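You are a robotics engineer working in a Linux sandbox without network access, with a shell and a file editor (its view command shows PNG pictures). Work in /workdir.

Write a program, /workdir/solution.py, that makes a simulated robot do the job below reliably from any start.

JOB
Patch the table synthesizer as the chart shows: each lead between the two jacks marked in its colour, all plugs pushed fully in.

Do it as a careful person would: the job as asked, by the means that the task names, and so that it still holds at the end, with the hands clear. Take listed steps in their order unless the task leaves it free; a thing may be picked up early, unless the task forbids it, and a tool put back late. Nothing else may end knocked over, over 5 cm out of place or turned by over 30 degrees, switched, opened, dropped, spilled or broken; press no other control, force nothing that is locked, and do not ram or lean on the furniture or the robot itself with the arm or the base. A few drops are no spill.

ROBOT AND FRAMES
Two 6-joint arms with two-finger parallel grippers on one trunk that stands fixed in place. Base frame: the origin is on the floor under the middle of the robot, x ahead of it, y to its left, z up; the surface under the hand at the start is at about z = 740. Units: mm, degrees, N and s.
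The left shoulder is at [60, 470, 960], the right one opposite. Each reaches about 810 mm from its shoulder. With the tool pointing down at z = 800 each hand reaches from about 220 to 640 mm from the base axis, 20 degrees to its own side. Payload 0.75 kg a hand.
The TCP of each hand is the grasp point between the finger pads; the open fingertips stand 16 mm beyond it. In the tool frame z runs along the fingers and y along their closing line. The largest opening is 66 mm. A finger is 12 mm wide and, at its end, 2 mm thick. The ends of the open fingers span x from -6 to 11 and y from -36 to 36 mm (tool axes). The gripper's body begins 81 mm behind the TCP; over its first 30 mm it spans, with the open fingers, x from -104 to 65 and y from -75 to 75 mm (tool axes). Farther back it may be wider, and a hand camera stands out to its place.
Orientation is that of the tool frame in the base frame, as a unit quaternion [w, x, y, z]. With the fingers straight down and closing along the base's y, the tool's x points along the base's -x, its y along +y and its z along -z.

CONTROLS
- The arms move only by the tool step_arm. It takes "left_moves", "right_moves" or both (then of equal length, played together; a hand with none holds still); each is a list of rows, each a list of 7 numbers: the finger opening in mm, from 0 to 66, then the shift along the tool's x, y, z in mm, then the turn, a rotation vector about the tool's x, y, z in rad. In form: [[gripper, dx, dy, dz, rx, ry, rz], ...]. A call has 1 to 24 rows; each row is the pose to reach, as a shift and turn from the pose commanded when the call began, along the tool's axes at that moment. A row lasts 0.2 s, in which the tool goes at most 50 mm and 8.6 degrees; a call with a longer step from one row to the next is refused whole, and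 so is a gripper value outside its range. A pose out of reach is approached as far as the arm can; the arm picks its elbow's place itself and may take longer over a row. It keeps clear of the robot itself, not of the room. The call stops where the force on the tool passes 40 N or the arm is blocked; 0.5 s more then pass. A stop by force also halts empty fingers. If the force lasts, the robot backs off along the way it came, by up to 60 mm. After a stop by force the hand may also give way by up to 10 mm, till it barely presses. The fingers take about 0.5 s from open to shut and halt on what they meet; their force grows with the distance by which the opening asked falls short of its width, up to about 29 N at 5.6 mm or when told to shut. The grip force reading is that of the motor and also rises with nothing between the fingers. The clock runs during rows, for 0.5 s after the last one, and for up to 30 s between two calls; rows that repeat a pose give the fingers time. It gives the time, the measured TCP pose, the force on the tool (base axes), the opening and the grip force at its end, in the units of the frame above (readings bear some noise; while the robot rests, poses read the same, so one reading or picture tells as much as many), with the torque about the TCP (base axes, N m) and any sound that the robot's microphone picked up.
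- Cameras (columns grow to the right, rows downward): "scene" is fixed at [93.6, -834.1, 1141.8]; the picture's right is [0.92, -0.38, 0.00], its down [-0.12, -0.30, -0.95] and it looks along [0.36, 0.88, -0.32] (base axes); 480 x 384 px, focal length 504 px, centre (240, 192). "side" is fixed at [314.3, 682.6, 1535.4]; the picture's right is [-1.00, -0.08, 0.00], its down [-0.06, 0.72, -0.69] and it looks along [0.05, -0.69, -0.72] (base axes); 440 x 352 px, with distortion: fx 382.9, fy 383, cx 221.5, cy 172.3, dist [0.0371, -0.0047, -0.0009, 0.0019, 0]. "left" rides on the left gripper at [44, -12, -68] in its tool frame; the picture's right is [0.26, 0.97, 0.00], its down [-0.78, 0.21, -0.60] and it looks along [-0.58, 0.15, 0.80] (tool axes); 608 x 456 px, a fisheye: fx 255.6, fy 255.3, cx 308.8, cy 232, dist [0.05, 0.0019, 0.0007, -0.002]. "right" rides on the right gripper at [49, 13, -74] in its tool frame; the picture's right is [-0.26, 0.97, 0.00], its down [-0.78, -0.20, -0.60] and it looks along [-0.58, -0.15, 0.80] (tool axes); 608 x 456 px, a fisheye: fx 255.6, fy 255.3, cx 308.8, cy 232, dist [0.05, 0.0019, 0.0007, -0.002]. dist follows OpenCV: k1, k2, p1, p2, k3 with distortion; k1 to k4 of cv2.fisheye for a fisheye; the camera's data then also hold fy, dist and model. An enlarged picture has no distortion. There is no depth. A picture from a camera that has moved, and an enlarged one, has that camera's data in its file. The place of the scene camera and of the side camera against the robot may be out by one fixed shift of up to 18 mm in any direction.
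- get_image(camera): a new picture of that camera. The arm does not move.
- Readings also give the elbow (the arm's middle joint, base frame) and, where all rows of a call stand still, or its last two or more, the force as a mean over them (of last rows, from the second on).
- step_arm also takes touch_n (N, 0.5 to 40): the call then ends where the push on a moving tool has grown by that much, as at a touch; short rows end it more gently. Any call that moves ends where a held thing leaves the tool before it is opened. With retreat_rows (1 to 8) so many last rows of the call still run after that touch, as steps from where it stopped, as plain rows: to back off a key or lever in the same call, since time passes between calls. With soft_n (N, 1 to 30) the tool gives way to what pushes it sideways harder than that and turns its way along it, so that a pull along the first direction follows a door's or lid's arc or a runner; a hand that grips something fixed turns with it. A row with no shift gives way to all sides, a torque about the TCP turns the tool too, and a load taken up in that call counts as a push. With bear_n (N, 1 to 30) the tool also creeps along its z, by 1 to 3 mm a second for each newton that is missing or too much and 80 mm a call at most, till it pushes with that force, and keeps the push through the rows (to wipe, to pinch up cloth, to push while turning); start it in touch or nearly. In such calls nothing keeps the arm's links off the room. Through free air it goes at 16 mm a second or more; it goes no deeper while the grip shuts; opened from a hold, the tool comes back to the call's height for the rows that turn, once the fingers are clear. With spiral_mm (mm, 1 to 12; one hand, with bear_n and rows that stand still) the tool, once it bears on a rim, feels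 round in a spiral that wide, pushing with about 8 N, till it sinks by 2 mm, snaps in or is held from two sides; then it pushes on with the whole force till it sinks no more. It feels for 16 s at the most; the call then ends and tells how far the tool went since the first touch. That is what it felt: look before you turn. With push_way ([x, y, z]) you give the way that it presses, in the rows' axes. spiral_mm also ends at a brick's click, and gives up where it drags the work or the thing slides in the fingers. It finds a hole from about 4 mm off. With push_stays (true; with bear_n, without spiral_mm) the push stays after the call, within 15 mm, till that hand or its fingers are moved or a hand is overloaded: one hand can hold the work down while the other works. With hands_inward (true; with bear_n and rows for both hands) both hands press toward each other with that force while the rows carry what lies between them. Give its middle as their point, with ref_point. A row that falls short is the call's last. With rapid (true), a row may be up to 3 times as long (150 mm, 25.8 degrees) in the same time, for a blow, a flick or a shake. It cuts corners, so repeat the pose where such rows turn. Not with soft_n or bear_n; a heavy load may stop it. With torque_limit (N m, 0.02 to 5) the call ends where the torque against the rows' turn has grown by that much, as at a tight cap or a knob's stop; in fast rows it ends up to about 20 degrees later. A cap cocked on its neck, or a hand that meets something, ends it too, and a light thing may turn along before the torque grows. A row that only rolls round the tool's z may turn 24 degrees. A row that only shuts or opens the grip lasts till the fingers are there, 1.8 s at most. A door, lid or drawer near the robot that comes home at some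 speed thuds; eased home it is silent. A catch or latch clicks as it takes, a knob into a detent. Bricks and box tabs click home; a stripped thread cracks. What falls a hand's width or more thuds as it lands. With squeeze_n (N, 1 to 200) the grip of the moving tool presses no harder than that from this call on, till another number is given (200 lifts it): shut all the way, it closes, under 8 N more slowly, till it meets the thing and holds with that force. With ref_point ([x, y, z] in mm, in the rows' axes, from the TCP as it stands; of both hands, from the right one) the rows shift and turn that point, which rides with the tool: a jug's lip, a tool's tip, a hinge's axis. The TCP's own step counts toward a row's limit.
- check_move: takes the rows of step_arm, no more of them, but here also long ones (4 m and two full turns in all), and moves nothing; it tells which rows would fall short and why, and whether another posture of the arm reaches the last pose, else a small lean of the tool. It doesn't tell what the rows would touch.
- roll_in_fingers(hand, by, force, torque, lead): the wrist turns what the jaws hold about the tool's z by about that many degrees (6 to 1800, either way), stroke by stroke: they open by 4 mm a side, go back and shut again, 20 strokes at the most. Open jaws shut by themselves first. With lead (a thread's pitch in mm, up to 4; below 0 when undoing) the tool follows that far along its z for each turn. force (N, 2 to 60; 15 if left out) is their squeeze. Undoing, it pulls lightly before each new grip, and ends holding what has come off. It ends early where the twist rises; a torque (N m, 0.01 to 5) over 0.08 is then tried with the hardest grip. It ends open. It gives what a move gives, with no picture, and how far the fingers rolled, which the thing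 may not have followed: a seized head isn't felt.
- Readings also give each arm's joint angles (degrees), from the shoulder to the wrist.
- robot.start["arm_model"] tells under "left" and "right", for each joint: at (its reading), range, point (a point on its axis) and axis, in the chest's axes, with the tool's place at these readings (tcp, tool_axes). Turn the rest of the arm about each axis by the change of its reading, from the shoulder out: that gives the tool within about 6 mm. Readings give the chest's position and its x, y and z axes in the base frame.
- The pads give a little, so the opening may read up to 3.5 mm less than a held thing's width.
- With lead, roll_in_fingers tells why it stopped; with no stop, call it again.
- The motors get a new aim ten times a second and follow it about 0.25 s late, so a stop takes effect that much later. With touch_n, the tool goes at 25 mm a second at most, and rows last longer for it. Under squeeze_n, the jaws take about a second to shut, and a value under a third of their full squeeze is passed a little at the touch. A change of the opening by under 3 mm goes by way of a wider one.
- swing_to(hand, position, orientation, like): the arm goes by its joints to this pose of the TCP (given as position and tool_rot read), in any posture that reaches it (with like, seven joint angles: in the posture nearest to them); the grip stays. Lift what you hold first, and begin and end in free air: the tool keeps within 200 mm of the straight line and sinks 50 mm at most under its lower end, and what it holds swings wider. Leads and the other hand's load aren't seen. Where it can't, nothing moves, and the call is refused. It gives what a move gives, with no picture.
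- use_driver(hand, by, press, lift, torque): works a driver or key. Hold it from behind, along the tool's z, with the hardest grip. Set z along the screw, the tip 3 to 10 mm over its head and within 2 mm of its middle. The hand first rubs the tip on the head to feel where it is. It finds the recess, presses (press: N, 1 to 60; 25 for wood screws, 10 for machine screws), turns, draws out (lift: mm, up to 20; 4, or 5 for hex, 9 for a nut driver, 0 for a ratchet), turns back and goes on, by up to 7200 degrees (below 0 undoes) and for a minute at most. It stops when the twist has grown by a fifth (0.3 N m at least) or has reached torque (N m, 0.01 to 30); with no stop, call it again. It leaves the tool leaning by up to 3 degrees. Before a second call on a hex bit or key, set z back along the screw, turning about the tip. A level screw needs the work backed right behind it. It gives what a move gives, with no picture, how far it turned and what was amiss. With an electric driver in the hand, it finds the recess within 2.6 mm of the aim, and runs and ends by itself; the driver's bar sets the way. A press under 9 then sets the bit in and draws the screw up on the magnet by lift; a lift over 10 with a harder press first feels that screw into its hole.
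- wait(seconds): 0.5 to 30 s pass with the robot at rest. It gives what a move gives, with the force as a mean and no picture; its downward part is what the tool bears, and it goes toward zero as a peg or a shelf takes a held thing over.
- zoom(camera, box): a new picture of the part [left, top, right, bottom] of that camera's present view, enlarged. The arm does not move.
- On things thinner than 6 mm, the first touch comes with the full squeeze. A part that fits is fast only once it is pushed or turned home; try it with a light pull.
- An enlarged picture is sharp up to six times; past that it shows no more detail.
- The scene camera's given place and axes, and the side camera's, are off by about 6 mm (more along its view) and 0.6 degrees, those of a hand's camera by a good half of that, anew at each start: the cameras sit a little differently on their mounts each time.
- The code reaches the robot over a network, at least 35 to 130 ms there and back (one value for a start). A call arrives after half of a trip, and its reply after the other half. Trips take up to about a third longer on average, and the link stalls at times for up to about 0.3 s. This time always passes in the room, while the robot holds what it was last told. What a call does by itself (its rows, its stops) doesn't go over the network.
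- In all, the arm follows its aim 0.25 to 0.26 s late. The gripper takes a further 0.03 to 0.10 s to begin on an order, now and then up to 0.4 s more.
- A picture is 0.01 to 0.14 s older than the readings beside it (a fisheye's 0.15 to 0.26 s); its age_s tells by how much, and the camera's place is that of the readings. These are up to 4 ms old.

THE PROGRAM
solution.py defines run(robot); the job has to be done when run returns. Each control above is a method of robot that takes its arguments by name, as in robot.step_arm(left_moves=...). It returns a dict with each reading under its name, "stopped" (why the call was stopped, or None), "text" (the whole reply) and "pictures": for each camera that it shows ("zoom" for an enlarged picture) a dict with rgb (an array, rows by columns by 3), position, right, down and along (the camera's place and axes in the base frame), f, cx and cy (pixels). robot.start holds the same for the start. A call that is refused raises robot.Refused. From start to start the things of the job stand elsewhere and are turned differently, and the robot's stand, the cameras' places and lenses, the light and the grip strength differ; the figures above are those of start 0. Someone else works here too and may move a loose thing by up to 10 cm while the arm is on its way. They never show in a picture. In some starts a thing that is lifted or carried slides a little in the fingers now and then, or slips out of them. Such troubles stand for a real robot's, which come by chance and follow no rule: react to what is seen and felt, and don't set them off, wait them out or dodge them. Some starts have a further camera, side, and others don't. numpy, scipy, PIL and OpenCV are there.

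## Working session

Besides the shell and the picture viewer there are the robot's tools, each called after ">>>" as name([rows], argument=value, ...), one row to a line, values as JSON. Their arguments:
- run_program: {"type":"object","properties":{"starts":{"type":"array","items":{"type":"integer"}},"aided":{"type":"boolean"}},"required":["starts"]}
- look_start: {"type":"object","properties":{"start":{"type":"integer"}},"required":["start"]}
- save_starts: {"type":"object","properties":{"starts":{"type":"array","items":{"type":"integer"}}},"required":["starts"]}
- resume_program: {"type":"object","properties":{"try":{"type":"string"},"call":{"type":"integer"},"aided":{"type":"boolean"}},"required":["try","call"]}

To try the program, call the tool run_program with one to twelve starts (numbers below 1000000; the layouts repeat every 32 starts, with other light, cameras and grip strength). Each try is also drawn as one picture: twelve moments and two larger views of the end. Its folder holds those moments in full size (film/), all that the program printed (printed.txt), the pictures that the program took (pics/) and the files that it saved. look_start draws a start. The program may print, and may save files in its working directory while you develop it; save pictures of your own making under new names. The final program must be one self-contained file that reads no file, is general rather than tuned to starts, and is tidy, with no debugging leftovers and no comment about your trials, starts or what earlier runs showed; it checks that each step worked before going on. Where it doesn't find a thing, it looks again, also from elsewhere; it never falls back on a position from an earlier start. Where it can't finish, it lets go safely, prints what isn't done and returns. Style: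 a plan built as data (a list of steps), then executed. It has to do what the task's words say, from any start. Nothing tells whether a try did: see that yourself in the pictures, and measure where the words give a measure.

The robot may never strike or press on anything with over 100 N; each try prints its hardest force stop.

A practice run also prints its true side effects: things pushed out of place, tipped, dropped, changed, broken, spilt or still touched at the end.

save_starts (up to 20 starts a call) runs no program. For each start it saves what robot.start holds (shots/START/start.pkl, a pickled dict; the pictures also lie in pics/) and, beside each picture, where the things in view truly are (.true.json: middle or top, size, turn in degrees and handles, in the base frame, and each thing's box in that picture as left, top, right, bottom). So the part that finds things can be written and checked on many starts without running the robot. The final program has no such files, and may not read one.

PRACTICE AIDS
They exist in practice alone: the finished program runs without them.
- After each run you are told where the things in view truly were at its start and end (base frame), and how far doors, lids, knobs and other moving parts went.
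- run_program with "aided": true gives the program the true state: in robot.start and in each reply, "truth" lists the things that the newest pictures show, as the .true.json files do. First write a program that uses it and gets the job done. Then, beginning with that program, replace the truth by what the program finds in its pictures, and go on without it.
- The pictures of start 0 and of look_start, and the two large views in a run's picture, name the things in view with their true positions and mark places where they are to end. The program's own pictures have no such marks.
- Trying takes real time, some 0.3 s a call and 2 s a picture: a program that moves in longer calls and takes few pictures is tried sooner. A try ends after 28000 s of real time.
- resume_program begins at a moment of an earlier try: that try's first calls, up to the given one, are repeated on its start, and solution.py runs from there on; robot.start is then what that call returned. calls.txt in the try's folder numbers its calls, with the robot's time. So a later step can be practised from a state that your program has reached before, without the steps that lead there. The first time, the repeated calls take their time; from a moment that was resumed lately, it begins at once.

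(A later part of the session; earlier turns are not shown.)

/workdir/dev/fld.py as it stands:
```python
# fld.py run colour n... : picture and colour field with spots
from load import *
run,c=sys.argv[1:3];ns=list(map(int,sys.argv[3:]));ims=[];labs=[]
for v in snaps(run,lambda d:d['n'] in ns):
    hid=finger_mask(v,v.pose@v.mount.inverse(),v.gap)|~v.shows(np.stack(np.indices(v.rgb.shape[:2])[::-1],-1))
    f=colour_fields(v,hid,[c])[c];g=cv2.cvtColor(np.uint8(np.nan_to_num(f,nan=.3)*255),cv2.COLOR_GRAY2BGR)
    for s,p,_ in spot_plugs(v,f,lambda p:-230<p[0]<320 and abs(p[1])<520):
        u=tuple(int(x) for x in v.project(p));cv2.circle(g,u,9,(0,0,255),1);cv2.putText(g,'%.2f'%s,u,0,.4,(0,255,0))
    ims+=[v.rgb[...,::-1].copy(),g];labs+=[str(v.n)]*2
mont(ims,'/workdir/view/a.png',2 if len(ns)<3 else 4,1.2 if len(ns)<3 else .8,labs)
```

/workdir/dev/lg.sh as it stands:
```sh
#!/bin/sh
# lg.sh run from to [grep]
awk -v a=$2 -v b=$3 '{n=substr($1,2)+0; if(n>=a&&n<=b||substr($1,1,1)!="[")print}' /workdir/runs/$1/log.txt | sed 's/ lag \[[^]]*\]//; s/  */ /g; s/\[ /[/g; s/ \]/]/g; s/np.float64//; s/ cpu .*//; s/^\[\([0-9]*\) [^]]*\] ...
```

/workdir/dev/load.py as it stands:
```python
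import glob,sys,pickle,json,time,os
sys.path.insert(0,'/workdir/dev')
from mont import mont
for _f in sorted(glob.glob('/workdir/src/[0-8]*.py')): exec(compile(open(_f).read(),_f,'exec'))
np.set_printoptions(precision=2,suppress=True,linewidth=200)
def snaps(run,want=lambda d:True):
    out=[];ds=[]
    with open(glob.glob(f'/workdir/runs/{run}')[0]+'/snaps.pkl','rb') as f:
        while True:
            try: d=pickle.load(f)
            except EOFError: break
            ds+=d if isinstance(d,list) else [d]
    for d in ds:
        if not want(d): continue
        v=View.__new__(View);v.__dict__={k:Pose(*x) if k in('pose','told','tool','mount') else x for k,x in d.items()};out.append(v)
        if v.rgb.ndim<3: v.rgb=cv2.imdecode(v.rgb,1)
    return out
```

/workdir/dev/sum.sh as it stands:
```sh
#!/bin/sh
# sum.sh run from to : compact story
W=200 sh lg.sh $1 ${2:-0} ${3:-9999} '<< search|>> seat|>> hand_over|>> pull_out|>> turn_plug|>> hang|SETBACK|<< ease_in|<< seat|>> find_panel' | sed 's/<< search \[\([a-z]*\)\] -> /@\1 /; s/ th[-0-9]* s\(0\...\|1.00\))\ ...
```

View /workdir/view/a.png

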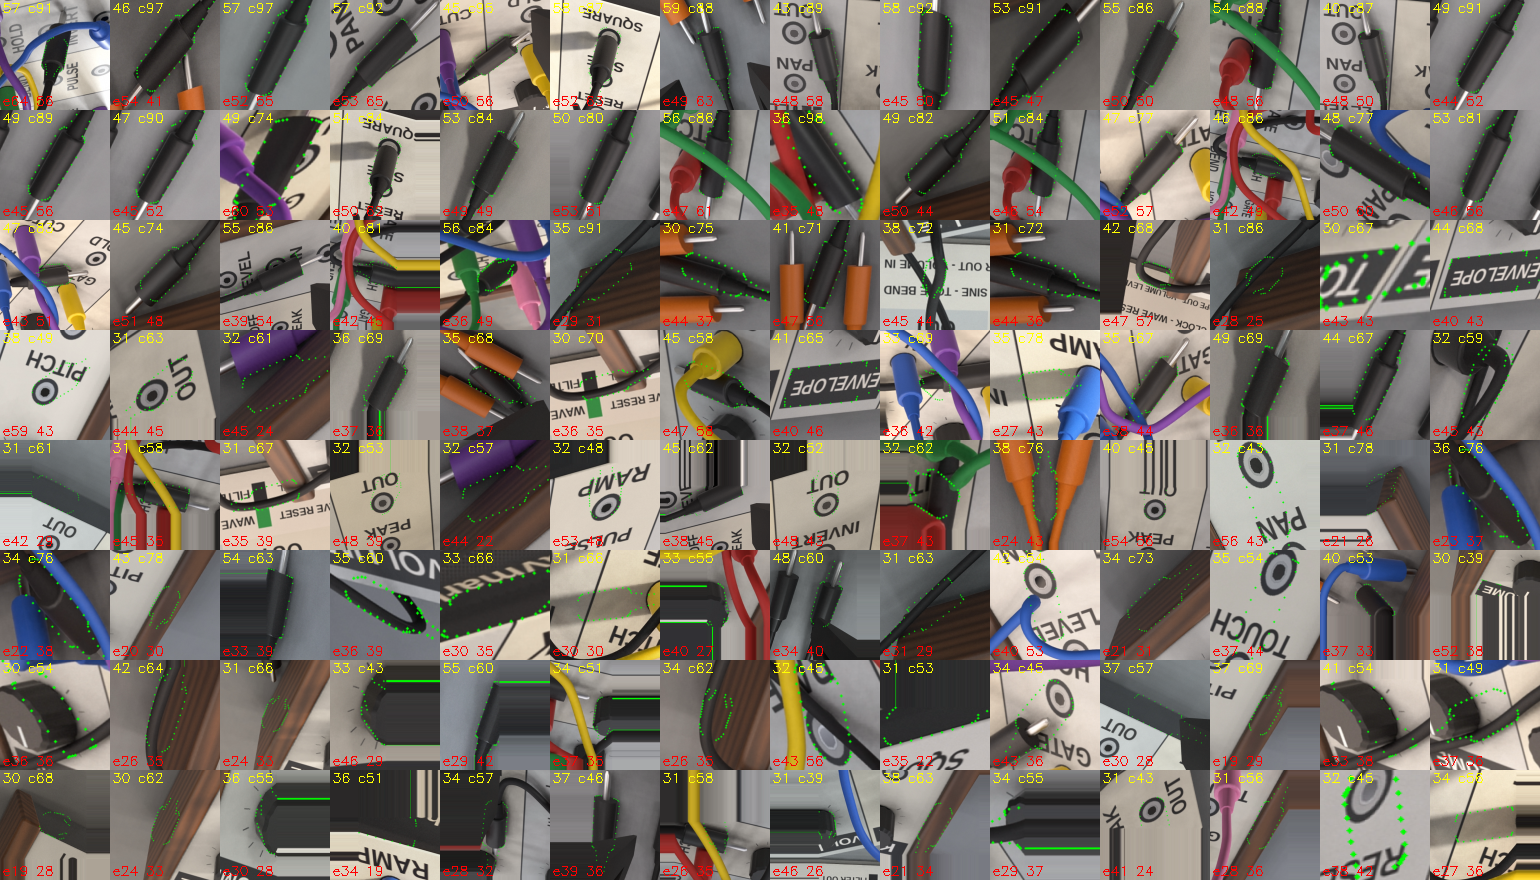

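>>> run_program(starts=[162,69,73,74,80,27,28,107])

```text
start 162: the program ran to its end; ended at 817 s after 653 calls; force stops 0; side effects: none; picture: runs/022_start162/film.png
truly, at the start (base frame, mm): red patch lead middle [494.0, -340.0, 743.0]; red plug middle [444.0, -259.0, 746.0], turned 140.0 degrees; red plug middle [479.0, -243.0, 746.0], turned 46.0 degrees; yellow patch lead middle [457.0, 396.0, 743.0]; yellow plug middle [446.0, 300.0, 746.0], turned 54.0 degrees; yellow plug middle [484.0, 303.0, 746.0], turned 121.0 degrees; pink patch lead middle [650.0, 289.0, 743.0]; pink plug middle [628.0, 194.0, 746.0], turned 13.0 degrees; pink plug middle [666.0, 193.0, 746.0], turned 160.0 degrees; green patch lead middle [388.0, -327.0, 743.0]; green plug middle [364.0, -233.0, 746.0], turned 24.0 degrees; green plug middle [402.0, -231.0, 746.0], turned 172.0 degrees; purple patch lead middle [668.0, -315.0, 743.0]; purple plug middle [616.0, -232.0, 746.0], turned 177.0 degrees; purple plug middle [652.0, -219.0, 746.0], turned 42.0 degrees; blue patch lead middle [362.0, 338.0, 743.0]
truly, at the end (base frame, mm): red patch lead middle [514.0, 100.0, 844.0]; red plug middle [493.0, 39.0, 807.0], turned 25.0 degrees; red plug middle [482.0, 150.0, 807.0], turned 83.0 degrees; yellow patch lead middle [498.0, 70.0, 863.0]; yellow plug middle [497.0, -17.0, 807.0], turned 141.0 degrees; yellow plug middle [451.0, 147.0, 807.0], turned 179.0 degrees; pink patch lead middle [415.0, 110.0, 895.0]; pink plug middle [455.0, 92.0, 807.0], turned -164.0 degrees; pink plug middle [387.0, 142.0, 807.0], turned -35.0 degrees; green patch lead middle [480.0, 80.0, 873.0]; green plug middle [424.0, 89.0, 807.0], turned -10.0 degrees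; green plug middle [461.0, 36.0, 807.0], turned 29.0 degrees; purple patch lead middle [450.0, 19.0, 853.0]; purple plug middle [471.0, -75.0, 807.0], turned 3.0 degrees; purple plug middle [392.0, 86.0, 807.0], turned -171.0 degrees; blue patch lead middle [479.0, -13.0, 846.0]
653 All leads are patched.

start 69: the program ran to its end; ended at 774 s after 610 calls; force stops 0; side effects: none; picture: runs/022_start69/film.png
truly, at the start (base frame, mm): red patch lead middle [426.0, -372.0, 744.0]; red plug middle [379.0, -288.0, 746.0], turned -166.0 degrees; red plug middle [431.0, -271.0, 746.0], turned -172.0 degrees; yellow patch lead middle [416.0, 343.0, 743.0]; yellow plug middle [401.0, 247.0, 746.0], turned 51.0 degrees; yellow plug middle [439.0, 248.0, 746.0], turned 118.0 degrees; pink patch lead middle [609.0, 287.0, 743.0]; pink plug middle [559.0, 204.0, 746.0], turned -5.0 degrees; pink plug middle [595.0, 191.0, 746.0], turned 142.0 degrees; green patch lead middle [389.0, -364.0, 745.0]; green plug middle [307.0, -324.0, 746.0], turned -106.0 degrees; green plug middle [327.0, -292.0, 747.0], turned -105.0 degrees; purple patch lead middle [608.0, -365.0, 743.0]; purple plug middle [600.0, -268.0, 746.0], turned 160.0 degrees; purple plug middle [638.0, -273.0, 746.0], turned 28.0 degrees; blue patch lead middle [302.0, 297.0, 743.0]
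truly, at the end (base frame, mm): red patch lead middle [462.0, 49.0, 859.0]; red plug middle [423.0, 106.0, 807.0], turned -9.0 degrees; red plug middle [421.0, -6.0, 807.0], turned 8.0 degrees; yellow patch lead middle [429.0, 23.0, 853.0]; yellow plug middle [391.0, 106.0, 807.0], turned 175.0 degrees; yellow plug middle [420.0, -62.0, 807.0], turned -81.0 degrees; pink patch lead middle [337.0, 71.0, 874.0]; pink plug middle [390.0, 51.0, 807.0], turned 171.0 degrees; pink plug middle [327.0, 108.0, 807.0], turned -15.0 degrees; green patch lead middle [417.0, 33.0, 870.0]; green plug middle [358.0, 51.0, 807.0], turned 36.0 degrees; green plug middle [389.0, -5.0, 807.0], turned -157.0 degrees; purple patch lead middle [352.0, -16.0, 850.0]; purple plug middle [387.0, -117.0, 807.0], turned 19.0 degrees; purple plug middle [326.0, 52.0, 807.0], turned -177.0 degrees; blue patch lead middle [362.0, -95.0, 836.0]
610 All leads are patched.

start 73: the program ran to its end; ended at 846 s after 673 calls; force stops 0; side effects: none; picture: runs/022_start73/film.png
truly, at the start (base frame, mm): red patch lead middle [436.0, -306.0, 743.0]; red plug middle [413.0, -212.0, 746.0], turned 101.0 degrees; red plug middle [451.0, -211.0, 746.0], turned 53.0 degrees; yellow patch lead middle [451.0, 440.0, 744.0]; yellow plug middle [439.0, 345.0, 746.0], turned 3.0 degrees; yellow plug middle [473.0, 344.0, 746.0], turned 4.0 degrees; pink patch lead middle [634.0, 440.0, 745.0]; pink plug middle [650.0, 343.0, 746.0], turned 12.0 degrees; pink plug middle [685.0, 359.0, 746.0], turned 22.0 degrees; green patch lead middle [355.0, -296.0, 743.0]; green plug middle [332.0, -201.0, 746.0], turned 23.0 degrees; green plug middle [370.0, -200.0, 746.0], turned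 171.0 degrees; purple patch lead middle [583.0, -288.0, 743.0]; purple plug middle [599.0, -195.0, 746.0], turned -5.0 degrees; purple plug middle [628.0, -200.0, 746.0], turned 140.0 degrees; blue patch lead middle [408.0, 450.0, 744.0]
truly, at the end (base frame, mm): red patch lead middle [549.0, 153.0, 836.0]; red plug middle [516.0, 96.0, 807.0], turned 134.0 degrees; red plug middle [505.0, 208.0, 807.0], turned 29.0 degrees; yellow patch lead middle [510.0, 127.0, 859.0]; yellow plug middle [521.0, 41.0, 807.0], turned 139.0 degrees; yellow plug middle [473.0, 204.0, 807.0], turned -173.0 degrees; pink patch lead middle [436.0, 158.0, 850.0]; pink plug middle [478.0, 149.0, 807.0], turned -179.0 degrees; pink plug middle [409.0, 198.0, 807.0], turned -64.0 degrees; green patch lead middle [488.0, 132.0, 880.0]; green plug middle [484.0, 93.0, 807.0], turned 36.0 degrees; green plug middle [447.0, 146.0, 807.0], turned 86.0 degrees; purple patch lead middle [473.0, 72.0, 864.0]; purple plug middle [495.0, -18.0, 807.0], turned 27.0 degrees; purple plug middle [415.0, 143.0, 807.0], turned -136.0 degrees; blue patch lead middle [481.0, 18.0, 836.0]
673 All leads are patched.

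start 74: the program ran to its end; ended at 1014 s after 860 calls; force stops 0; side effects: none; picture: runs/022_start74/film.png
truly, at the start (base frame, mm): red patch lead middle [298.0, -212.0, 743.0]; red plug middle [296.0, -115.0, 746.0], turned 8.0 degrees; red plug middle [334.0, -122.0, 746.0], turned 46.0 degrees; yellow patch lead middle [420.0, 493.0, 743.0]; yellow plug middle [393.0, 400.0, 746.0], turned 28.0 degrees; yellow plug middle [430.0, 397.0, 746.0], turned 128.0 degrees; pink patch lead middle [662.0, 445.0, 743.0]; pink plug middle [605.0, 366.0, 746.0], turned -9.0 degrees; pink plug middle [640.0, 350.0, 746.0], turned 137.0 degrees; green patch lead middle [322.0, -120.0, 744.0]; green plug middle [319.0, -22.0, 746.0], turned -9.0 degrees; green plug middle [356.0, -30.0, 746.0], turned -7.0 degrees; purple patch lead middle [554.0, -207.0, 743.0]; purple plug middle [543.0, -111.0, 746.0], turned 151.0 degrees; purple plug middle [581.0, -114.0, 746.0], turned 16.0 degrees; blue patch lead middle [349.0, 445.0, 743.0]
truly, at the end (base frame, mm): red patch lead middle [491.0, 180.0, 829.0]; red plug middle [508.0, 140.0, 807.0], turned 26.0 degrees; red plug middle [510.0, 252.0, 807.0], turned -63.0 degrees; yellow patch lead middle [498.0, 137.0, 845.0]; yellow plug middle [478.0, 252.0, 807.0], turned -167.0 degrees; yellow plug middle [508.0, 84.0, 807.0], turned 157.0 degrees; pink patch lead middle [456.0, 192.0, 842.0]; pink plug middle [477.0, 196.0, 807.0], turned -171.0 degrees; pink plug middle [414.0, 253.0, 807.0], turned -89.0 degrees; green patch lead middle [457.0, 126.0, 827.0]; green plug middle [476.0, 140.0, 807.0], turned -175.0 degrees; green plug middle [445.0, 197.0, 807.0], turned -31.0 degrees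; purple patch lead middle [467.0, 123.0, 857.0]; purple plug middle [475.0, 29.0, 807.0], turned 2.0 degrees; purple plug middle [413.0, 197.0, 807.0], turned -126.0 degrees; blue patch lead middle [487.0, 106.0, 854.0]
110 patch pink - the left hand was stopped on its way
358 patch yellow - the fingers stand 0.0 mm apart, which is not a plug
383 patch yellow - the plug lies askew in the fingers
860 All leads are patched.

start 80: the program ran to its end; ended at 891 s after 716 calls; force stops 0; side effects: none; picture: runs/022_start80/film.png
truly, at the start (base frame, mm): red patch lead middle [533.0, -195.0, 748.0]; red plug middle [462.0, -131.0, 746.0], turned -127.0 degrees; red plug middle [482.0, -121.0, 747.0], turned -142.0 degrees; yellow patch lead middle [476.0, 478.0, 743.0]; yellow plug middle [441.0, 388.0, 746.0], turned 23.0 degrees; yellow plug middle [479.0, 381.0, 746.0], turned 123.0 degrees; pink patch lead middle [700.0, 338.0, 743.0]; pink plug middle [652.0, 253.0, 746.0], turned -3.0 degrees; pink plug middle [688.0, 241.0, 746.0], turned 143.0 degrees; green patch lead middle [389.0, -224.0, 743.0]; green plug middle [352.0, -135.0, 746.0], turned 32.0 degrees; green plug middle [389.0, -127.0, 746.0], turned -180.0 degrees; purple patch lead middle [616.0, -219.0, 743.0]; purple plug middle [601.0, -123.0, 746.0], turned 128.0 degrees; purple plug middle [639.0, -124.0, 746.0], turned 43.0 degrees; blue patch lead middle [346.0, 462.0, 743.0]
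truly, at the end (base frame, mm): red patch lead middle [553.0, 186.0, 845.0]; red plug middle [521.0, 247.0, 807.0], turned -148.0 degrees; red plug middle [507.0, 136.0, 807.0], turned -46.0 degrees; yellow patch lead middle [495.0, 134.0, 827.0]; yellow plug middle [489.0, 251.0, 808.0], turned -160.0 degrees; yellow plug middle [500.0, 80.0, 807.0], turned -76.0 degrees; pink patch lead middle [499.0, 256.0, 851.0]; pink plug middle [425.0, 259.0, 807.0], turned 157.0 degrees; pink plug middle [482.0, 195.0, 807.0], turned -154.0 degrees; green patch lead middle [509.0, 178.0, 859.0]; green plug middle [450.0, 199.0, 807.0], turned 28.0 degrees; green plug middle [475.0, 140.0, 807.0], turned 7.0 degrees; purple patch lead middle [425.0, 132.0, 840.0]; purple plug middle [461.0, 29.0, 807.0], turned -23.0 degrees; purple plug middle [419.0, 203.0, 807.0], turned -134.0 degrees; blue patch lead middle [482.0, 104.0, 856.0]
716 All leads are patched.

start 27: the program ran to its end; ended at 885 s after 691 calls; force stops 1, the hardest at 40 N; side effects: none; picture: runs/022_start27/film.png
truly, at the start (base frame, mm): red patch lead middle [462.0, -426.0, 743.0]; red plug middle [452.0, -330.0, 746.0], turned 123.0 degrees; red plug middle [490.0, -333.0, 746.0], turned 15.0 degrees; yellow patch lead middle [464.0, 293.0, 743.0]; yellow plug middle [443.0, 199.0, 746.0], turned 32.0 degrees; yellow plug middle [481.0, 198.0, 746.0], turned 132.0 degrees; pink patch lead middle [685.0, 239.0, 743.0]; pink plug middle [640.0, 153.0, 746.0], turned -1.0 degrees; pink plug middle [676.0, 142.0, 746.0], turned 145.0 degrees; green patch lead middle [347.0, -410.0, 743.0]; green plug middle [351.0, -313.0, 746.0], turned 7.0 degrees; green plug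 middle [388.0, -322.0, 746.0], turned 155.0 degrees; purple patch lead middle [671.0, -460.0, 743.0]; purple plug middle [639.0, -368.0, 746.0], turned 164.0 degrees; purple plug middle [677.0, -363.0, 746.0], turned 29.0 degrees; blue patch lead middle [390.0, 254.0, 743.0]
truly, at the end (base frame, mm): red patch lead middle [575.0, -6.0, 854.0]; red plug middle [541.0, 55.0, 807.0], turned -7.0 degrees; red plug middle [527.0, -56.0, 807.0], turned 19.0 degrees; yellow patch lead middle [542.0, -28.0, 854.0]; yellow plug middle [509.0, 59.0, 807.0], turned 169.0 degrees; yellow plug middle [519.0, -112.0, 807.0], turned -76.0 degrees; pink patch lead middle [513.0, 66.0, 846.0]; pink plug middle [502.0, 4.0, 807.0], turned -157.0 degrees; pink plug middle [446.0, 67.0, 807.0], turned -47.0 degrees; green patch lead middle [524.0, -15.0, 874.0]; green plug middle [470.0, 8.0, 807.0], turned -22.0 degrees; green plug middle [495.0, -52.0, 807.0], turned -1.0 degrees; purple patch lead middle [442.0, -51.0, 830.0]; purple plug middle [480.0, -163.0, 808.0], turned -6.0 degrees; purple plug middle [439.0, 12.0, 807.0], turned -165.0 degrees; blue patch lead middle [472.0, -136.0, 826.0]
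691 All leads are patched.

start 28: the program ran to its end; ended at 804 s after 641 calls; force stops 0; side effects: none; picture: runs/022_start28/film.png
truly, at the start (base frame, mm): red patch lead middle [391.0, -407.0, 743.0]; red plug middle [383.0, -311.0, 746.0], turned 122.0 degrees; red plug middle [420.0, -315.0, 746.0], turned 14.0 degrees; yellow patch lead middle [433.0, 345.0, 743.0]; yellow plug middle [399.0, 255.0, 746.0], turned 24.0 degrees; yellow plug middle [437.0, 248.0, 746.0], turned 124.0 degrees; pink patch lead middle [564.0, 280.0, 743.0]; pink plug middle [559.0, 183.0, 746.0], turned 23.0 degrees; pink plug middle [596.0, 188.0, 746.0], turned 170.0 degrees; green patch lead middle [321.0, -381.0, 743.0]; green plug middle [311.0, -284.0, 746.0], turned 16.0 degrees; green plug middle [349.0, -288.0, 746.0], turned 164.0 degrees; purple patch lead middle [609.0, -351.0, 743.0]; purple plug middle [604.0, -254.0, 746.0], turned 147.0 degrees; purple plug middle [642.0, -260.0, 746.0], turned 12.0 degrees; blue patch lead middle [300.0, 347.0, 743.0]
truly, at the end (base frame, mm): red patch lead middle [462.0, 36.0, 840.0]; red plug middle [454.0, -21.0, 807.0], turned 16.0 degrees; red plug middle [462.0, 91.0, 807.0], turned 38.0 degrees; yellow patch lead middle [468.0, 9.0, 857.0]; yellow plug middle [450.0, -77.0, 807.0], turned 129.0 degrees; yellow plug middle [430.0, 93.0, 807.0], turned 167.0 degrees; pink patch lead middle [394.0, 67.0, 896.0]; pink plug middle [426.0, 37.0, 807.0], turned 176.0 degrees; pink plug middle [367.0, 98.0, 808.0], turned -23.0 degrees; green patch lead middle [427.0, 9.0, 886.0]; green plug middle [423.0, -19.0, 807.0], turned -3.0 degrees; green plug middle [395.0, 39.0, 807.0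], turned 55.0 degrees; purple patch lead middle [395.0, -37.0, 844.0]; purple plug middle [414.0, -130.0, 807.0], turned -2.0 degrees; purple plug middle [363.0, 42.0, 807.0], turned -147.0 degrees; blue patch lead middle [418.0, -75.0, 838.0]
641 All leads are patched.

start 107: the program ran to its end; ended at 1508 s after 1051 calls; force stops 0; side effects: none; picture: runs/022_start107/film.png
truly, at the start (base frame, mm): red patch lead middle [451.0, -346.0, 743.0]; red plug middle [447.0, -249.0, 746.0], turned 116.0 degrees; red plug middle [485.0, -255.0, 746.0], turned 12.0 degrees; yellow patch lead middle [361.0, 338.0, 745.0]; yellow plug middle [344.0, 243.0, 746.0], turned 179.0 degrees; yellow plug middle [382.0, 243.0, 746.0], turned -166.0 degrees; pink patch lead middle [626.0, 339.0, 743.0]; pink plug middle [665.0, 250.0, 746.0], turned 53.0 degrees; pink plug middle [696.0, 271.0, 746.0], turned -167.0 degrees; green patch lead middle [375.0, -352.0, 743.0]; green plug middle [338.0, -262.0, 746.0], turned 31.0 degrees; green plug middle [375.0, -255.0, 746.0], turned -180.0 degrees; purple patch lead middle [614.0, -365.0, 743.0]; purple plug middle [591.0, -270.0, 746.0], turned 158.0 degrees; purple plug middle [629.0, -269.0, 746.0], turned 23.0 degrees; blue patch lead middle [384.0, 261.0, 743.0]
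truly, at the end (base frame, mm): red patch lead middle [585.0, 98.0, 859.0]; red plug middle [537.0, 146.0, 807.0], turned 21.0 degrees; red plug middle [553.0, 36.0, 807.0], turned 39.0 degrees; yellow patch lead middle [520.0, 35.0, 833.0]; yellow plug middle [561.0, -20.0, 807.0], turned 144.0 degrees; yellow plug middle [505.0, 142.0, 807.0], turned 163.0 degrees; pink patch lead middle [626.0, 339.0, 743.0]; pink plug middle [665.0, 250.0, 746.0], turned 53.0 degrees; pink plug middle [696.0, 271.0, 746.0], turned -167.0 degrees; green patch lead middle [542.0, 73.0, 870.0]; green plug middle [482.0, 82.0, 807.0], turned -1.0 degrees; green plug middle [521.0, 31.0, 807.0], turned 35.0 degrees; purple patch lead middle [512.0, 8.0, 873.0]; purple plug middle [450.0, 77.0, 807.0], turned 33.0 degrees; purple plug middle [538.0, -80.0, 807.0], turned 6.0 degrees; blue patch lead middle [538.0, -2.0, 852.0]
189 patch yellow - the fingers stand 8.5 mm apart, which is not a plug
262 patch pink - the plug is not where it was seen
289 patch pink - the plug is not where it was seen
317 patch pink - the plug is not where it was seen
344 patch pink - the plug is not where it was seen
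378 patch pink - the plug is not where it was seen
409 patch pink - the plug is not where it was seen
877 patch pink - the plug is not where it was seen
908 patch pink - the plug is not where it was seen
939 patch pink - the plug is not where it was seen
970 patch pink - the plug is not where it was seen
1002 patch pink - the plug is not where it was seen
1033 patch pink - the plug is not where it was seen
1051 Not patched: pink
```

```bash
cd /workdir/dev; sh sum.sh 022_start107 0 420; W=230 sh lg.sh 022_start107 230 262 | cut -c1-220
```

```text
0 FINDPANEL 19 FINDPANEL
47 @red [r, [-64 -250 -48] [0.33 0.94 -0.12] 0.94 turn hang 68 seat8r th40 T OK
86 @red [r, [80 -192 -32] [-0.1 -0.57 -0.82] 0.80 turn 103 RELAY T 116 pull5l 126 seat0l th42 T OK
141 @yellow [l, [-92 259 -48] [-0.07 -1. -0.06] 0.79 turn hang 162 seat1l th41 T OK
179 @yellow [l, [110 256 -42] [0.03 0.9 -0.44] 0.82 189 SETBACK patch yellow - the fingers stand 8.5 mm apart, which is not a plug
201 @yellow [l, [117 268 -45] [-0.03 0.94 -0.34] 0.79 turn turn 225 seat12l th53 T OK
258 @pink [l, [183 207 -39] [0.78 0.28 -0.55] 0.65 262 SETBACK patch pink - the plug is not where it was seen
285 @pink [l, [218 235 -42] [0.83 -0.34 -0.44] 0.50 289 SETBACK patch pink - the plug is not where it was seen
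313 @pink [l, [216 233 -42] [0.84 -0.28 -0.47] 0.54 317 SETBACK patch pink - the plug is not where it was seen
340 @pink [l, [217 233 -42] [0.84 -0.29 -0.47] 0.50 344 SETBACK patch pink - the plug is not where it was seen
374 @pink [l, [181 203 -39] [0.81 0.18 -0.55] 0.64 378 SETBACK patch pink - the plug is not where it was seen
405 @pink [l, [188 221 -49] [0.41 -0.91 0.02] 0.57 409 SETBACK patch pink - the plug is not where it was seen
416 @green [r, [-170 -235 -47] [-0.07 0.98 -0.19] 0.93 
230 << held_plug [l, Plug([8.4 -0. 3.4] [0.8 -0.02 0.6] th53 s0.59)] -> Plug([8.6 0. 3.5] [0.78 -0.02 0.63] th51 s0.54)
231 l move [57. -30.5 27.6] err [0.5 1.2 -2.] [0.1 -0. 0.3] F [-4.0, 6.4, 1.9] gap 10.0 33.7 strain 0.0 {'pace': 3}
232 l move [56.8 -31.6 24.5] err [0.3 0.2 -1.1] [0.2 0.1 0.] F [-2.0, 5.8, 3.6] gap 10.0 33.4 strain 0.0 {'pace': 3, 'push': array([-0., -0., -2.])}
233 l move [56.9 -31.7 23.7] err [0.5 0.1 0.1] [0.2 0.1 -0.1] F [3.1, -3.3, 2.1] gap 10.0 32.7 strain 0.0 {'pace': 3, 'push': array([-0.38, -0.41, -2.74])}
233 << ease_in [l, Plug([8.6 0. 3.5] [0.78 -0.02 0.63] th51 s0.54), -24, [48. -28. 0.]] -> True
234 TEXT heard: snap
234 l move [56. -31.2 12.9] err [-0.5 0.5 0.2] [0.7 -0.1 -0.3] F [-2.1, 4.2, 16.1] gap 10.0 33.1 strain 0.0 {'pace': 3, 'push': array([0, 0, -10])}
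235 l move [56. -31.3 13.] err [0. -0.1 0.2] [0.1 -0. -0.1] F [-1.8, 4.8, -1.1] gap 10.0 32.8 strain 0.0 {'push': array([0., 0., 0.])}
236 l move [56.7 -31.5 14.4] err [0. 0. 0.] [0. 0. 0.] F [-2.8, 4.5, 1.1] gap 20.7 0.0 strain 0.0 {'opening': 21}
237 l move [-8.9 -6.3 99.4] err [-1.1 -2.1 -1.5] [0.3 -0.1 -0.1] F [1.0, -0.1, -1.9] gap 20.7 0.1 strain 0.0 {'pace': 25}
237 << seat [l, Plug([8.4 -0. 3.4] [0.8 -0.02 0.6] th53 s0.59), 12, yellow] -> None
237 << plug_in [yellow] -> None
238 >> plug_in [pink]
238 >> search [pink]
239 l move [26.3 116.1 176.1] err [1.5 -2.1 -3.1] [-0.1 0.3 -0.3] F [2.2, -2.2, -2.3] gap 65.9 0.1 strain 0.0 {'rest': 1, 'opening': 66}
240 l bearings True [0.7 0.4 -0.8] [0.11 -0.01 -0.04] (0.5, 1.5) panel [507.8 0. 795.8] 8.75
241 l move [-103.3 470.5 179.9] err [-2.8 0.4 -3.3] [-0.5 0.6 0.1] F [4.2, -1.0, -0.1] gap 65.9 0.0 strain 0.0 {'rest': 1}
242 r move [17.4 -120. 178.9] err [2.6 0.2 1.6] [-0.1 0.1 -0.1] F [-7.1, -5.3, -3.1] gap 65.9 0.0 strain 0.0 {'rest': 1, 'opening': 66}
243 r bearings True [0.5 0.2 0.1] [-0.09 -0.02 0.28] (0.5, 1.5) panel [507.4 -0.1 795.9] 8.62
244 << close_up [r, [212.79 -115.01 -49.5], pink] -> [[], ,]
245 r move [-234.5 -414.9 180.2] err [1.2 3.8 -2.9] [0.4 -0.5 0.1] F [3.9, 0.6, 0.7] gap 65.9 0.0 strain 0.0 {'rest': 1}
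246 l move [-116.9 103.3 141.8] err [0.4 3.3 -2.7] [0.8 -0.3 -0.1] F [-1.6, 0.4, 1.6] gap 65.9 0.1 strain 0.0 {'rest': 1, 'opening': 66}
247 l bearings True [0.3 0.4 0.8] [-0.04 0.02 0.03] (0.5, 1.5) panel [507.3 -0.3 795.9] 8.64
248 l move [-102.3 471.6 181.8] err [-1.4 1.5 -1.3] [-0.4 0.3 0.] F [4.0, -0.7, 0.6] gap 65.9 0.0 strain 0.0 {'rest': 1}
249 r move [-132.3 -105.9 137.5] err [-5.1 -3.5 -4.2] [-0.9 0.5 -0.1] F [-2.2, -3.0, -0.5] gap 65.9 0.0 strain 0.0 {'rest': 1, 'opening': 66}
250 r bearings True [0.4 -0.9 0.] [-0.15 -0.05 0.03] (0.5, 1.5) panel [506.8 -0.1 796.] 8.55
251 r move [-233. -417.8 183.1] err [1.6 1.1 0.1] [1. -0.5 0.1] F [3.2, 0.2, 0.1] gap 65.9 0.1 strain 0.0 {'rest': 1}
252 l move [27.9 228.1 139.7] err [-1.9 0.8 -4.7] [0.1 0.5 0.2] F [-4.4, 1.7, -1.3] gap 65.9 0.0 strain 0.0 {'rest': 1, 'opening': 66}
254 l move [-101.3 467.7 181.3] err [-0.2 -2. -1.6] [-0.5 0.1 -0.2] F [3.5, -0.7, -0.3] gap 65.9 0.1 strain 0.0 {'rest': 1}
255 r move [32.2 -237.3 146.7] err [-0.1 -0.4 5.] [0.3 -0. -0.] F [-4.4, -1.3, -1.2] gap 65.9 0.0 strain 0.0 {'rest': 1, 'opening': 66}
257 << close_up [r, [210.28 -95.72 -49.5], pink] -> [[], ,]
258 << close_up [r, [190.73 228.68 -49.5], pink] -> [[Plug([183.9 207.2 -39.7] [0.78 0.28 -0.55] th125 s0.65), Plug([217.5 225.9 -40.7] [0.83 0.21 -0.51] th122 s0.52)], ,]
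258 << grasp [l, Plug([183.9 207.2 -39.7] [0.78 0.28 -0.55] th125 s0.65)] -> [2.3, Pose([177. 205. -33.] z[0.36 -0.19 -0.91])]
258 << grasp [r, Plug([183.9 207.2 -39.7] [0.78 0.28 -0.55] th125 s0.65)] -> [inf, None]
258 << grasp [l, Plug([217.5 225.9 -40.7] [0.83 0.21 -0.51] th122 s0.52)] -> [2.4, Pose([210. 225. -35.] z[0.36 -0.19 -0.91])]
258 << grasp [r, Plug([217.5 225.9 -40.7] [0.83 0.21 -0.51] th122 s0.52)] -> [inf, None]
258 << search [pink] -> [l, Plug([183.9 207.2 -39.7] [0.78 0.28 -0.55] th125 s0.65)]
258 >> pick [l, Plug([183.9 207.2 -39.7] [0.78 0.28 -0.55] th125 s0.65), pink]
259 r move [-233. -419.9 181.3] err [1.8 -0.9 -1.7] [0.3 -0.1 -0.2] F [3.3, -0.2, 1.1] gap 65.9 0.0 strain 0.0 {'rest': 1}
259 << grasp [l, Plug([183.9 207.2 -39.7] [0.78 0.28 -0.55] th125 s0.65)] -> [2.3, Pose([177. 205. -33.] z[0.36 -0.19 -0.91])]
261 l move [173.1 211.4 -13.7] err [1.7 0.3 -0.1] [0.4 -0. 0.2] F [0.3, -0.3, 0.3] gap 31.8 0.2 strain 0.0 {'rest': 1, 'opening': 32}
262 << close_up [l, [183.87 207.19 -39.7], pink] -> [[], ,]
262 << sight [l, Plug([183.9 207.2 -39.7] [0.78 0.28 -0.55] th125 s0.65), pink] -> None
262 SETBACK patch pink - the plug is not where it was seen
```

```bash
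cd /workdir/dev; python3 fld.py 022_start107 pink 19 258 262 289
```

```text
(no output)
```

View /workdir/view/a.png

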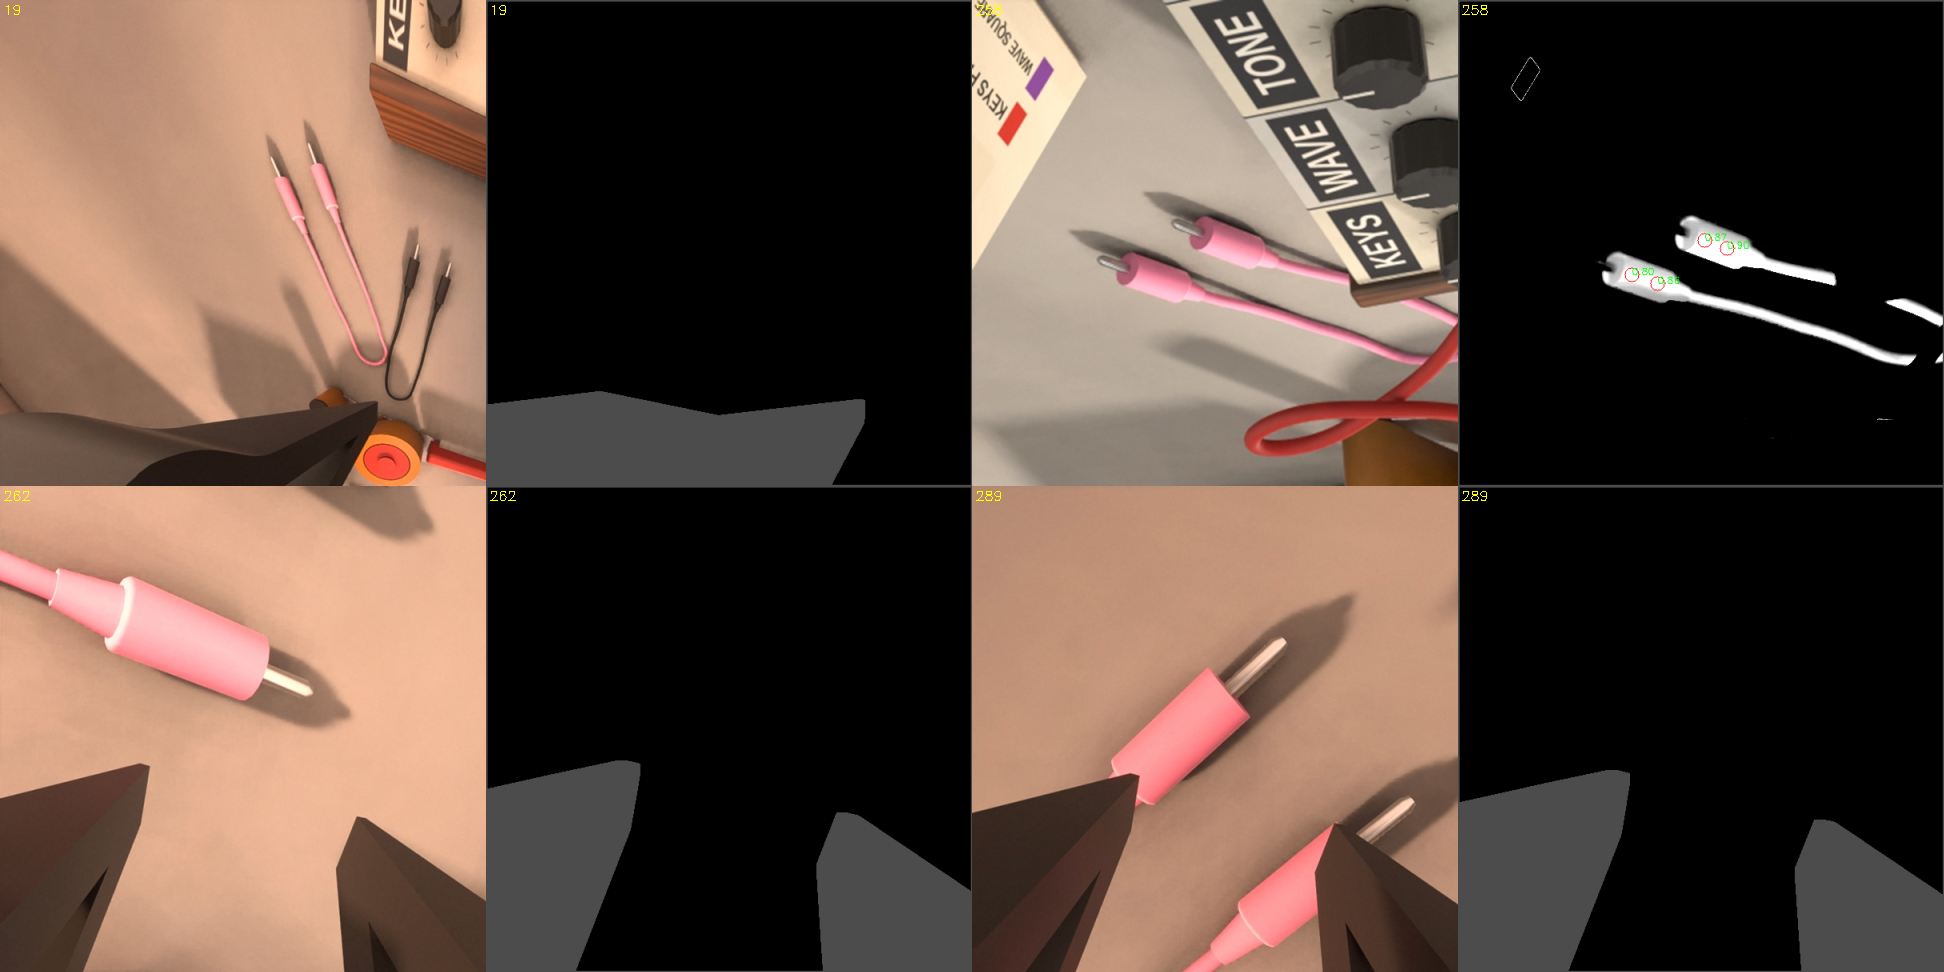

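>>> save_starts(starts=[200,201,202,203,204,205,206,207,208,209,210,211,212,213,214,215,216,217,218,219])

```text
shots/200: start.pkl, pics/000_scene.true.json, pics/000_right.true.json, pics/000_left.true.json, pics/000_side.true.json
shots/201: start.pkl, pics/000_scene.true.json, pics/000_right.true.json, pics/000_left.true.json, pics/000_side.true.json
shots/202: start.pkl, pics/000_scene.true.json, pics/000_right.true.json, pics/000_left.true.json, pics/000_side.true.json
shots/203: start.pkl, pics/000_scene.true.json, pics/000_right.true.json, pics/000_left.true.json, pics/000_side.true.json
shots/204: start.pkl, pics/000_scene.true.json, pics/000_right.true.json, pics/000_left.true.json, pics/000_side.true.json
shots/205: start.pkl, pics/000_scene.true.json, pics/000_right.true.json, pics/000_left.true.json, pics/000_side.true.json
shots/206: start.pkl, pics/000_scene.true.json, pics/000_right.true.json, pics/000_left.true.json, pics/000_side.true.json
shots/207: start.pkl, pics/000_scene.true.json, pics/000_right.true.json, pics/000_left.true.json, pics/000_side.true.json
shots/208: start.pkl, pics/000_scene.true.json, pics/000_right.true.json, pics/000_left.true.json, pics/000_side.true.json
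shots/209: start.pkl, pics/000_scene.true.json, pics/000_right.true.json, pics/000_left.true.json, pics/000_side.true.json
shots/210: start.pkl, pics/000_scene.true.json, pics/000_right.true.json, pics/000_left.true.json, pics/000_side.true.json
shots/211: start.pkl, pics/000_scene.true.json, pics/000_right.true.json, pics/000_left.true.json, pics/000_side.true.json
shots/212: start.pkl, pics/000_scene.true.json, pics/000_right.true.json, pics/000_left.true.json, pics/000_side.true.json
shots/213: start.pkl, pics/000_scene.true.json, pics/000_right.true.json, pics/000_left.true.json, pics/000_side.true.json
shots/214: start.pkl, pics/000_scene.true.json, pics/000_right.true.json, pics/000_left.true.json, pics/000_side.true.json
shots/215: start.pkl, pics/000_scene.true.json, pics/000_right.true.json, pics/000_left.true.json, pics/000_side.true.json
shots/216: start.pkl, pics/000_scene.true.json, pics/000_right.true.json, pics/000_left.true.json, pics/000_side.true.json
shots/217: start.pkl, pics/000_scene.true.json, pics/000_right.true.json, pics/000_left.true.json, pics/000_side.true.json
shots/218: start.pkl, pics/000_scene.true.json, pics/000_right.true.json, pics/000_left.true.json, pics/000_side.true.json
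shots/219: start.pkl, pics/000_scene.true.json, pics/000_right.true.json, pics/000_left.true.json, pics/000_side.true.json
```

>>> save_starts(starts=[220,221,222,223,224,225,226,227,228,229,230,231,232,233,234,235,236,237,238,239])

```text
shots/220: start.pkl, pics/000_scene.true.json, pics/000_right.true.json, pics/000_left.true.json, pics/000_side.true.json
shots/221: start.pkl, pics/000_scene.true.json, pics/000_right.true.json, pics/000_left.true.json, pics/000_side.true.json
shots/222: start.pkl, pics/000_scene.true.json, pics/000_right.true.json, pics/000_left.true.json, pics/000_side.true.json
shots/223: start.pkl, pics/000_scene.true.json, pics/000_right.true.json, pics/000_left.true.json, pics/000_side.true.json
shots/224: start.pkl, pics/000_scene.true.json, pics/000_right.true.json, pics/000_left.true.json, pics/000_side.true.json
shots/225: start.pkl, pics/000_scene.true.json, pics/000_right.true.json, pics/000_left.true.json, pics/000_side.true.json
shots/226: start.pkl, pics/000_scene.true.json, pics/000_right.true.json, pics/000_left.true.json, pics/000_side.true.json
shots/227: start.pkl, pics/000_scene.true.json, pics/000_right.true.json, pics/000_left.true.json, pics/000_side.true.json
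shots/228: start.pkl, pics/000_scene.true.json, pics/000_right.true.json, pics/000_left.true.json, pics/000_side.true.json
shots/229: start.pkl, pics/000_scene.true.json, pics/000_right.true.json, pics/000_left.true.json, pics/000_side.true.json
shots/230: start.pkl, pics/000_scene.true.json, pics/000_right.true.json, pics/000_left.true.json, pics/000_side.true.json
shots/231: start.pkl, pics/000_scene.true.json, pics/000_right.true.json, pics/000_left.true.json, pics/000_side.true.json
shots/232: start.pkl, pics/000_scene.true.json, pics/000_right.true.json, pics/000_left.true.json, pics/000_side.true.json
shots/233: start.pkl, pics/000_scene.true.json, pics/000_right.true.json, pics/000_left.true.json, pics/000_side.true.json
shots/234: start.pkl, pics/000_scene.true.json, pics/000_right.true.json, pics/000_left.true.json, pics/000_side.true.json
shots/235: start.pkl, pics/000_scene.true.json, pics/000_right.true.json, pics/000_left.true.json, pics/000_side.true.json
shots/236: start.pkl, pics/000_scene.true.json, pics/000_right.true.json, pics/000_left.true.json, pics/000_side.true.json
shots/237: start.pkl, pics/000_scene.true.json, pics/000_right.true.json, pics/000_left.true.json, pics/000_side.true.json
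shots/238: start.pkl, pics/000_scene.true.json, pics/000_right.true.json, pics/000_left.true.json, pics/000_side.true.json
shots/239: start.pkl, pics/000_scene.true.json, pics/000_right.true.json, pics/000_left.true.json, pics/000_side.true.json
```

>>> save_starts(starts=[240,241,242,243,244,245,246,247,248,249,250,251,252,253,254,255,256,257,258,259])

```text
shots/240: start.pkl, pics/000_scene.true.json, pics/000_right.true.json, pics/000_left.true.json, pics/000_side.true.json
shots/241: start.pkl, pics/000_scene.true.json, pics/000_right.true.json, pics/000_left.true.json, pics/000_side.true.json
shots/242: start.pkl, pics/000_scene.true.json, pics/000_right.true.json, pics/000_left.true.json, pics/000_side.true.json
shots/243: start.pkl, pics/000_scene.true.json, pics/000_right.true.json, pics/000_left.true.json, pics/000_side.true.json
shots/244: start.pkl, pics/000_scene.true.json, pics/000_right.true.json, pics/000_left.true.json, pics/000_side.true.json
shots/245: start.pkl, pics/000_scene.true.json, pics/000_right.true.json, pics/000_left.true.json, pics/000_side.true.json
shots/246: start.pkl, pics/000_scene.true.json, pics/000_right.true.json, pics/000_left.true.json, pics/000_side.true.json
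shots/247: start.pkl, pics/000_scene.true.json, pics/000_right.true.json, pics/000_left.true.json, pics/000_side.true.json
shots/248: start.pkl, pics/000_scene.true.json, pics/000_right.true.json, pics/000_left.true.json, pics/000_side.true.json
shots/249: start.pkl, pics/000_scene.true.json, pics/000_right.true.json, pics/000_left.true.json, pics/000_side.true.json
shots/250: start.pkl, pics/000_scene.true.json, pics/000_right.true.json, pics/000_left.true.json, pics/000_side.true.json
shots/251: start.pkl, pics/000_scene.true.json, pics/000_right.true.json, pics/000_left.true.json, pics/000_side.true.json
shots/252: start.pkl, pics/000_scene.true.json, pics/000_right.true.json, pics/000_left.true.json, pics/000_side.true.json
shots/253: start.pkl, pics/000_scene.true.json, pics/000_right.true.json, pics/000_left.true.json, pics/000_side.true.json
shots/254: start.pkl, pics/000_scene.true.json, pics/000_right.true.json, pics/000_left.true.json, pics/000_side.true.json
shots/255: start.pkl, pics/000_scene.true.json, pics/000_right.true.json, pics/000_left.true.json, pics/000_side.true.json
shots/256: start.pkl, pics/000_scene.true.json, pics/000_right.true.json, pics/000_left.true.json, pics/000_side.true.json
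shots/257: start.pkl, pics/000_scene.true.json, pics/000_right.true.json, pics/000_left.true.json, pics/000_side.true.json
shots/258: start.pkl, pics/000_scene.true.json, pics/000_right.true.json, pics/000_left.true.json, pics/000_side.true.json
shots/259: start.pkl, pics/000_scene.true.json, pics/000_right.true.json, pics/000_left.true.json, pics/000_side.true.json
```

```bash
cd /workdir; ls shots | sort -n | tr '\n' ' '; ls shots/200 shots/200/pics; head -c 700 shots/200/pics/000_left.true.json
```

```text
0 1 2 3 4 5 6 7 8 9 10 11 12 13 14 15 16 17 18 19 20 21 22 23 24 25 26 27 28 29 30 31 38 45 56 66 200 201 202 203 204 205 206 207 208 209 210 211 212 213 214 215 216 217 218 219 220 221 222 223 224 225 226 227 228 229 230 231 232 233 234 235 236 237 238 239 240 241 242 243 244 245 246 247 248 249 250 251 252 253 254 255 256 257 258 259 shots/200:
pics
start.pkl

shots/200/pics:
000_left.json
000_left.png
000_left.true.json
000_right.json
000_right.png
000_right.true.json
000_scene.json
000_scene.png
000_scene.true.json
000_side.json
000_side.png
000_side.true.json
{"time_s": 0.0, "things": [{"name": "red patch lead", "centre": [410.0, -302.0, 743.0], "corners": [[384.0, -233.0, 746.0], [401.0, -359.0, 742.0], [429.0, -360.0, 742.0], [422.0, -229.0, 746.0]], "top_z": 746.0, "box": [25, 112, 82, 164]}, {"name": "red plug", "centre": [381.0, -210.0, 746.0], "size": [12.0, 12.0, 50.0], "yaw": 134.0, "tilt": 90, "foot_top_z": [740.0, 752.0], "box": [68, 118, 94, 134]}, {"name": "red plug", "centre": [419.0, -206.0, 746.0], "size": [12.0, 12.0, 50.0], "yaw": 26.0, "tilt": 90, "foot_top_z": [740.0, 752.0], "box": [73, 142, 98, 157]}, {"name": "yellow patch lead", "centre": [435.0, 417.0, 748.0], "corners": [[401.0, 359.0, 746.0], [419.0, 345.0, 746.0], [469.
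```

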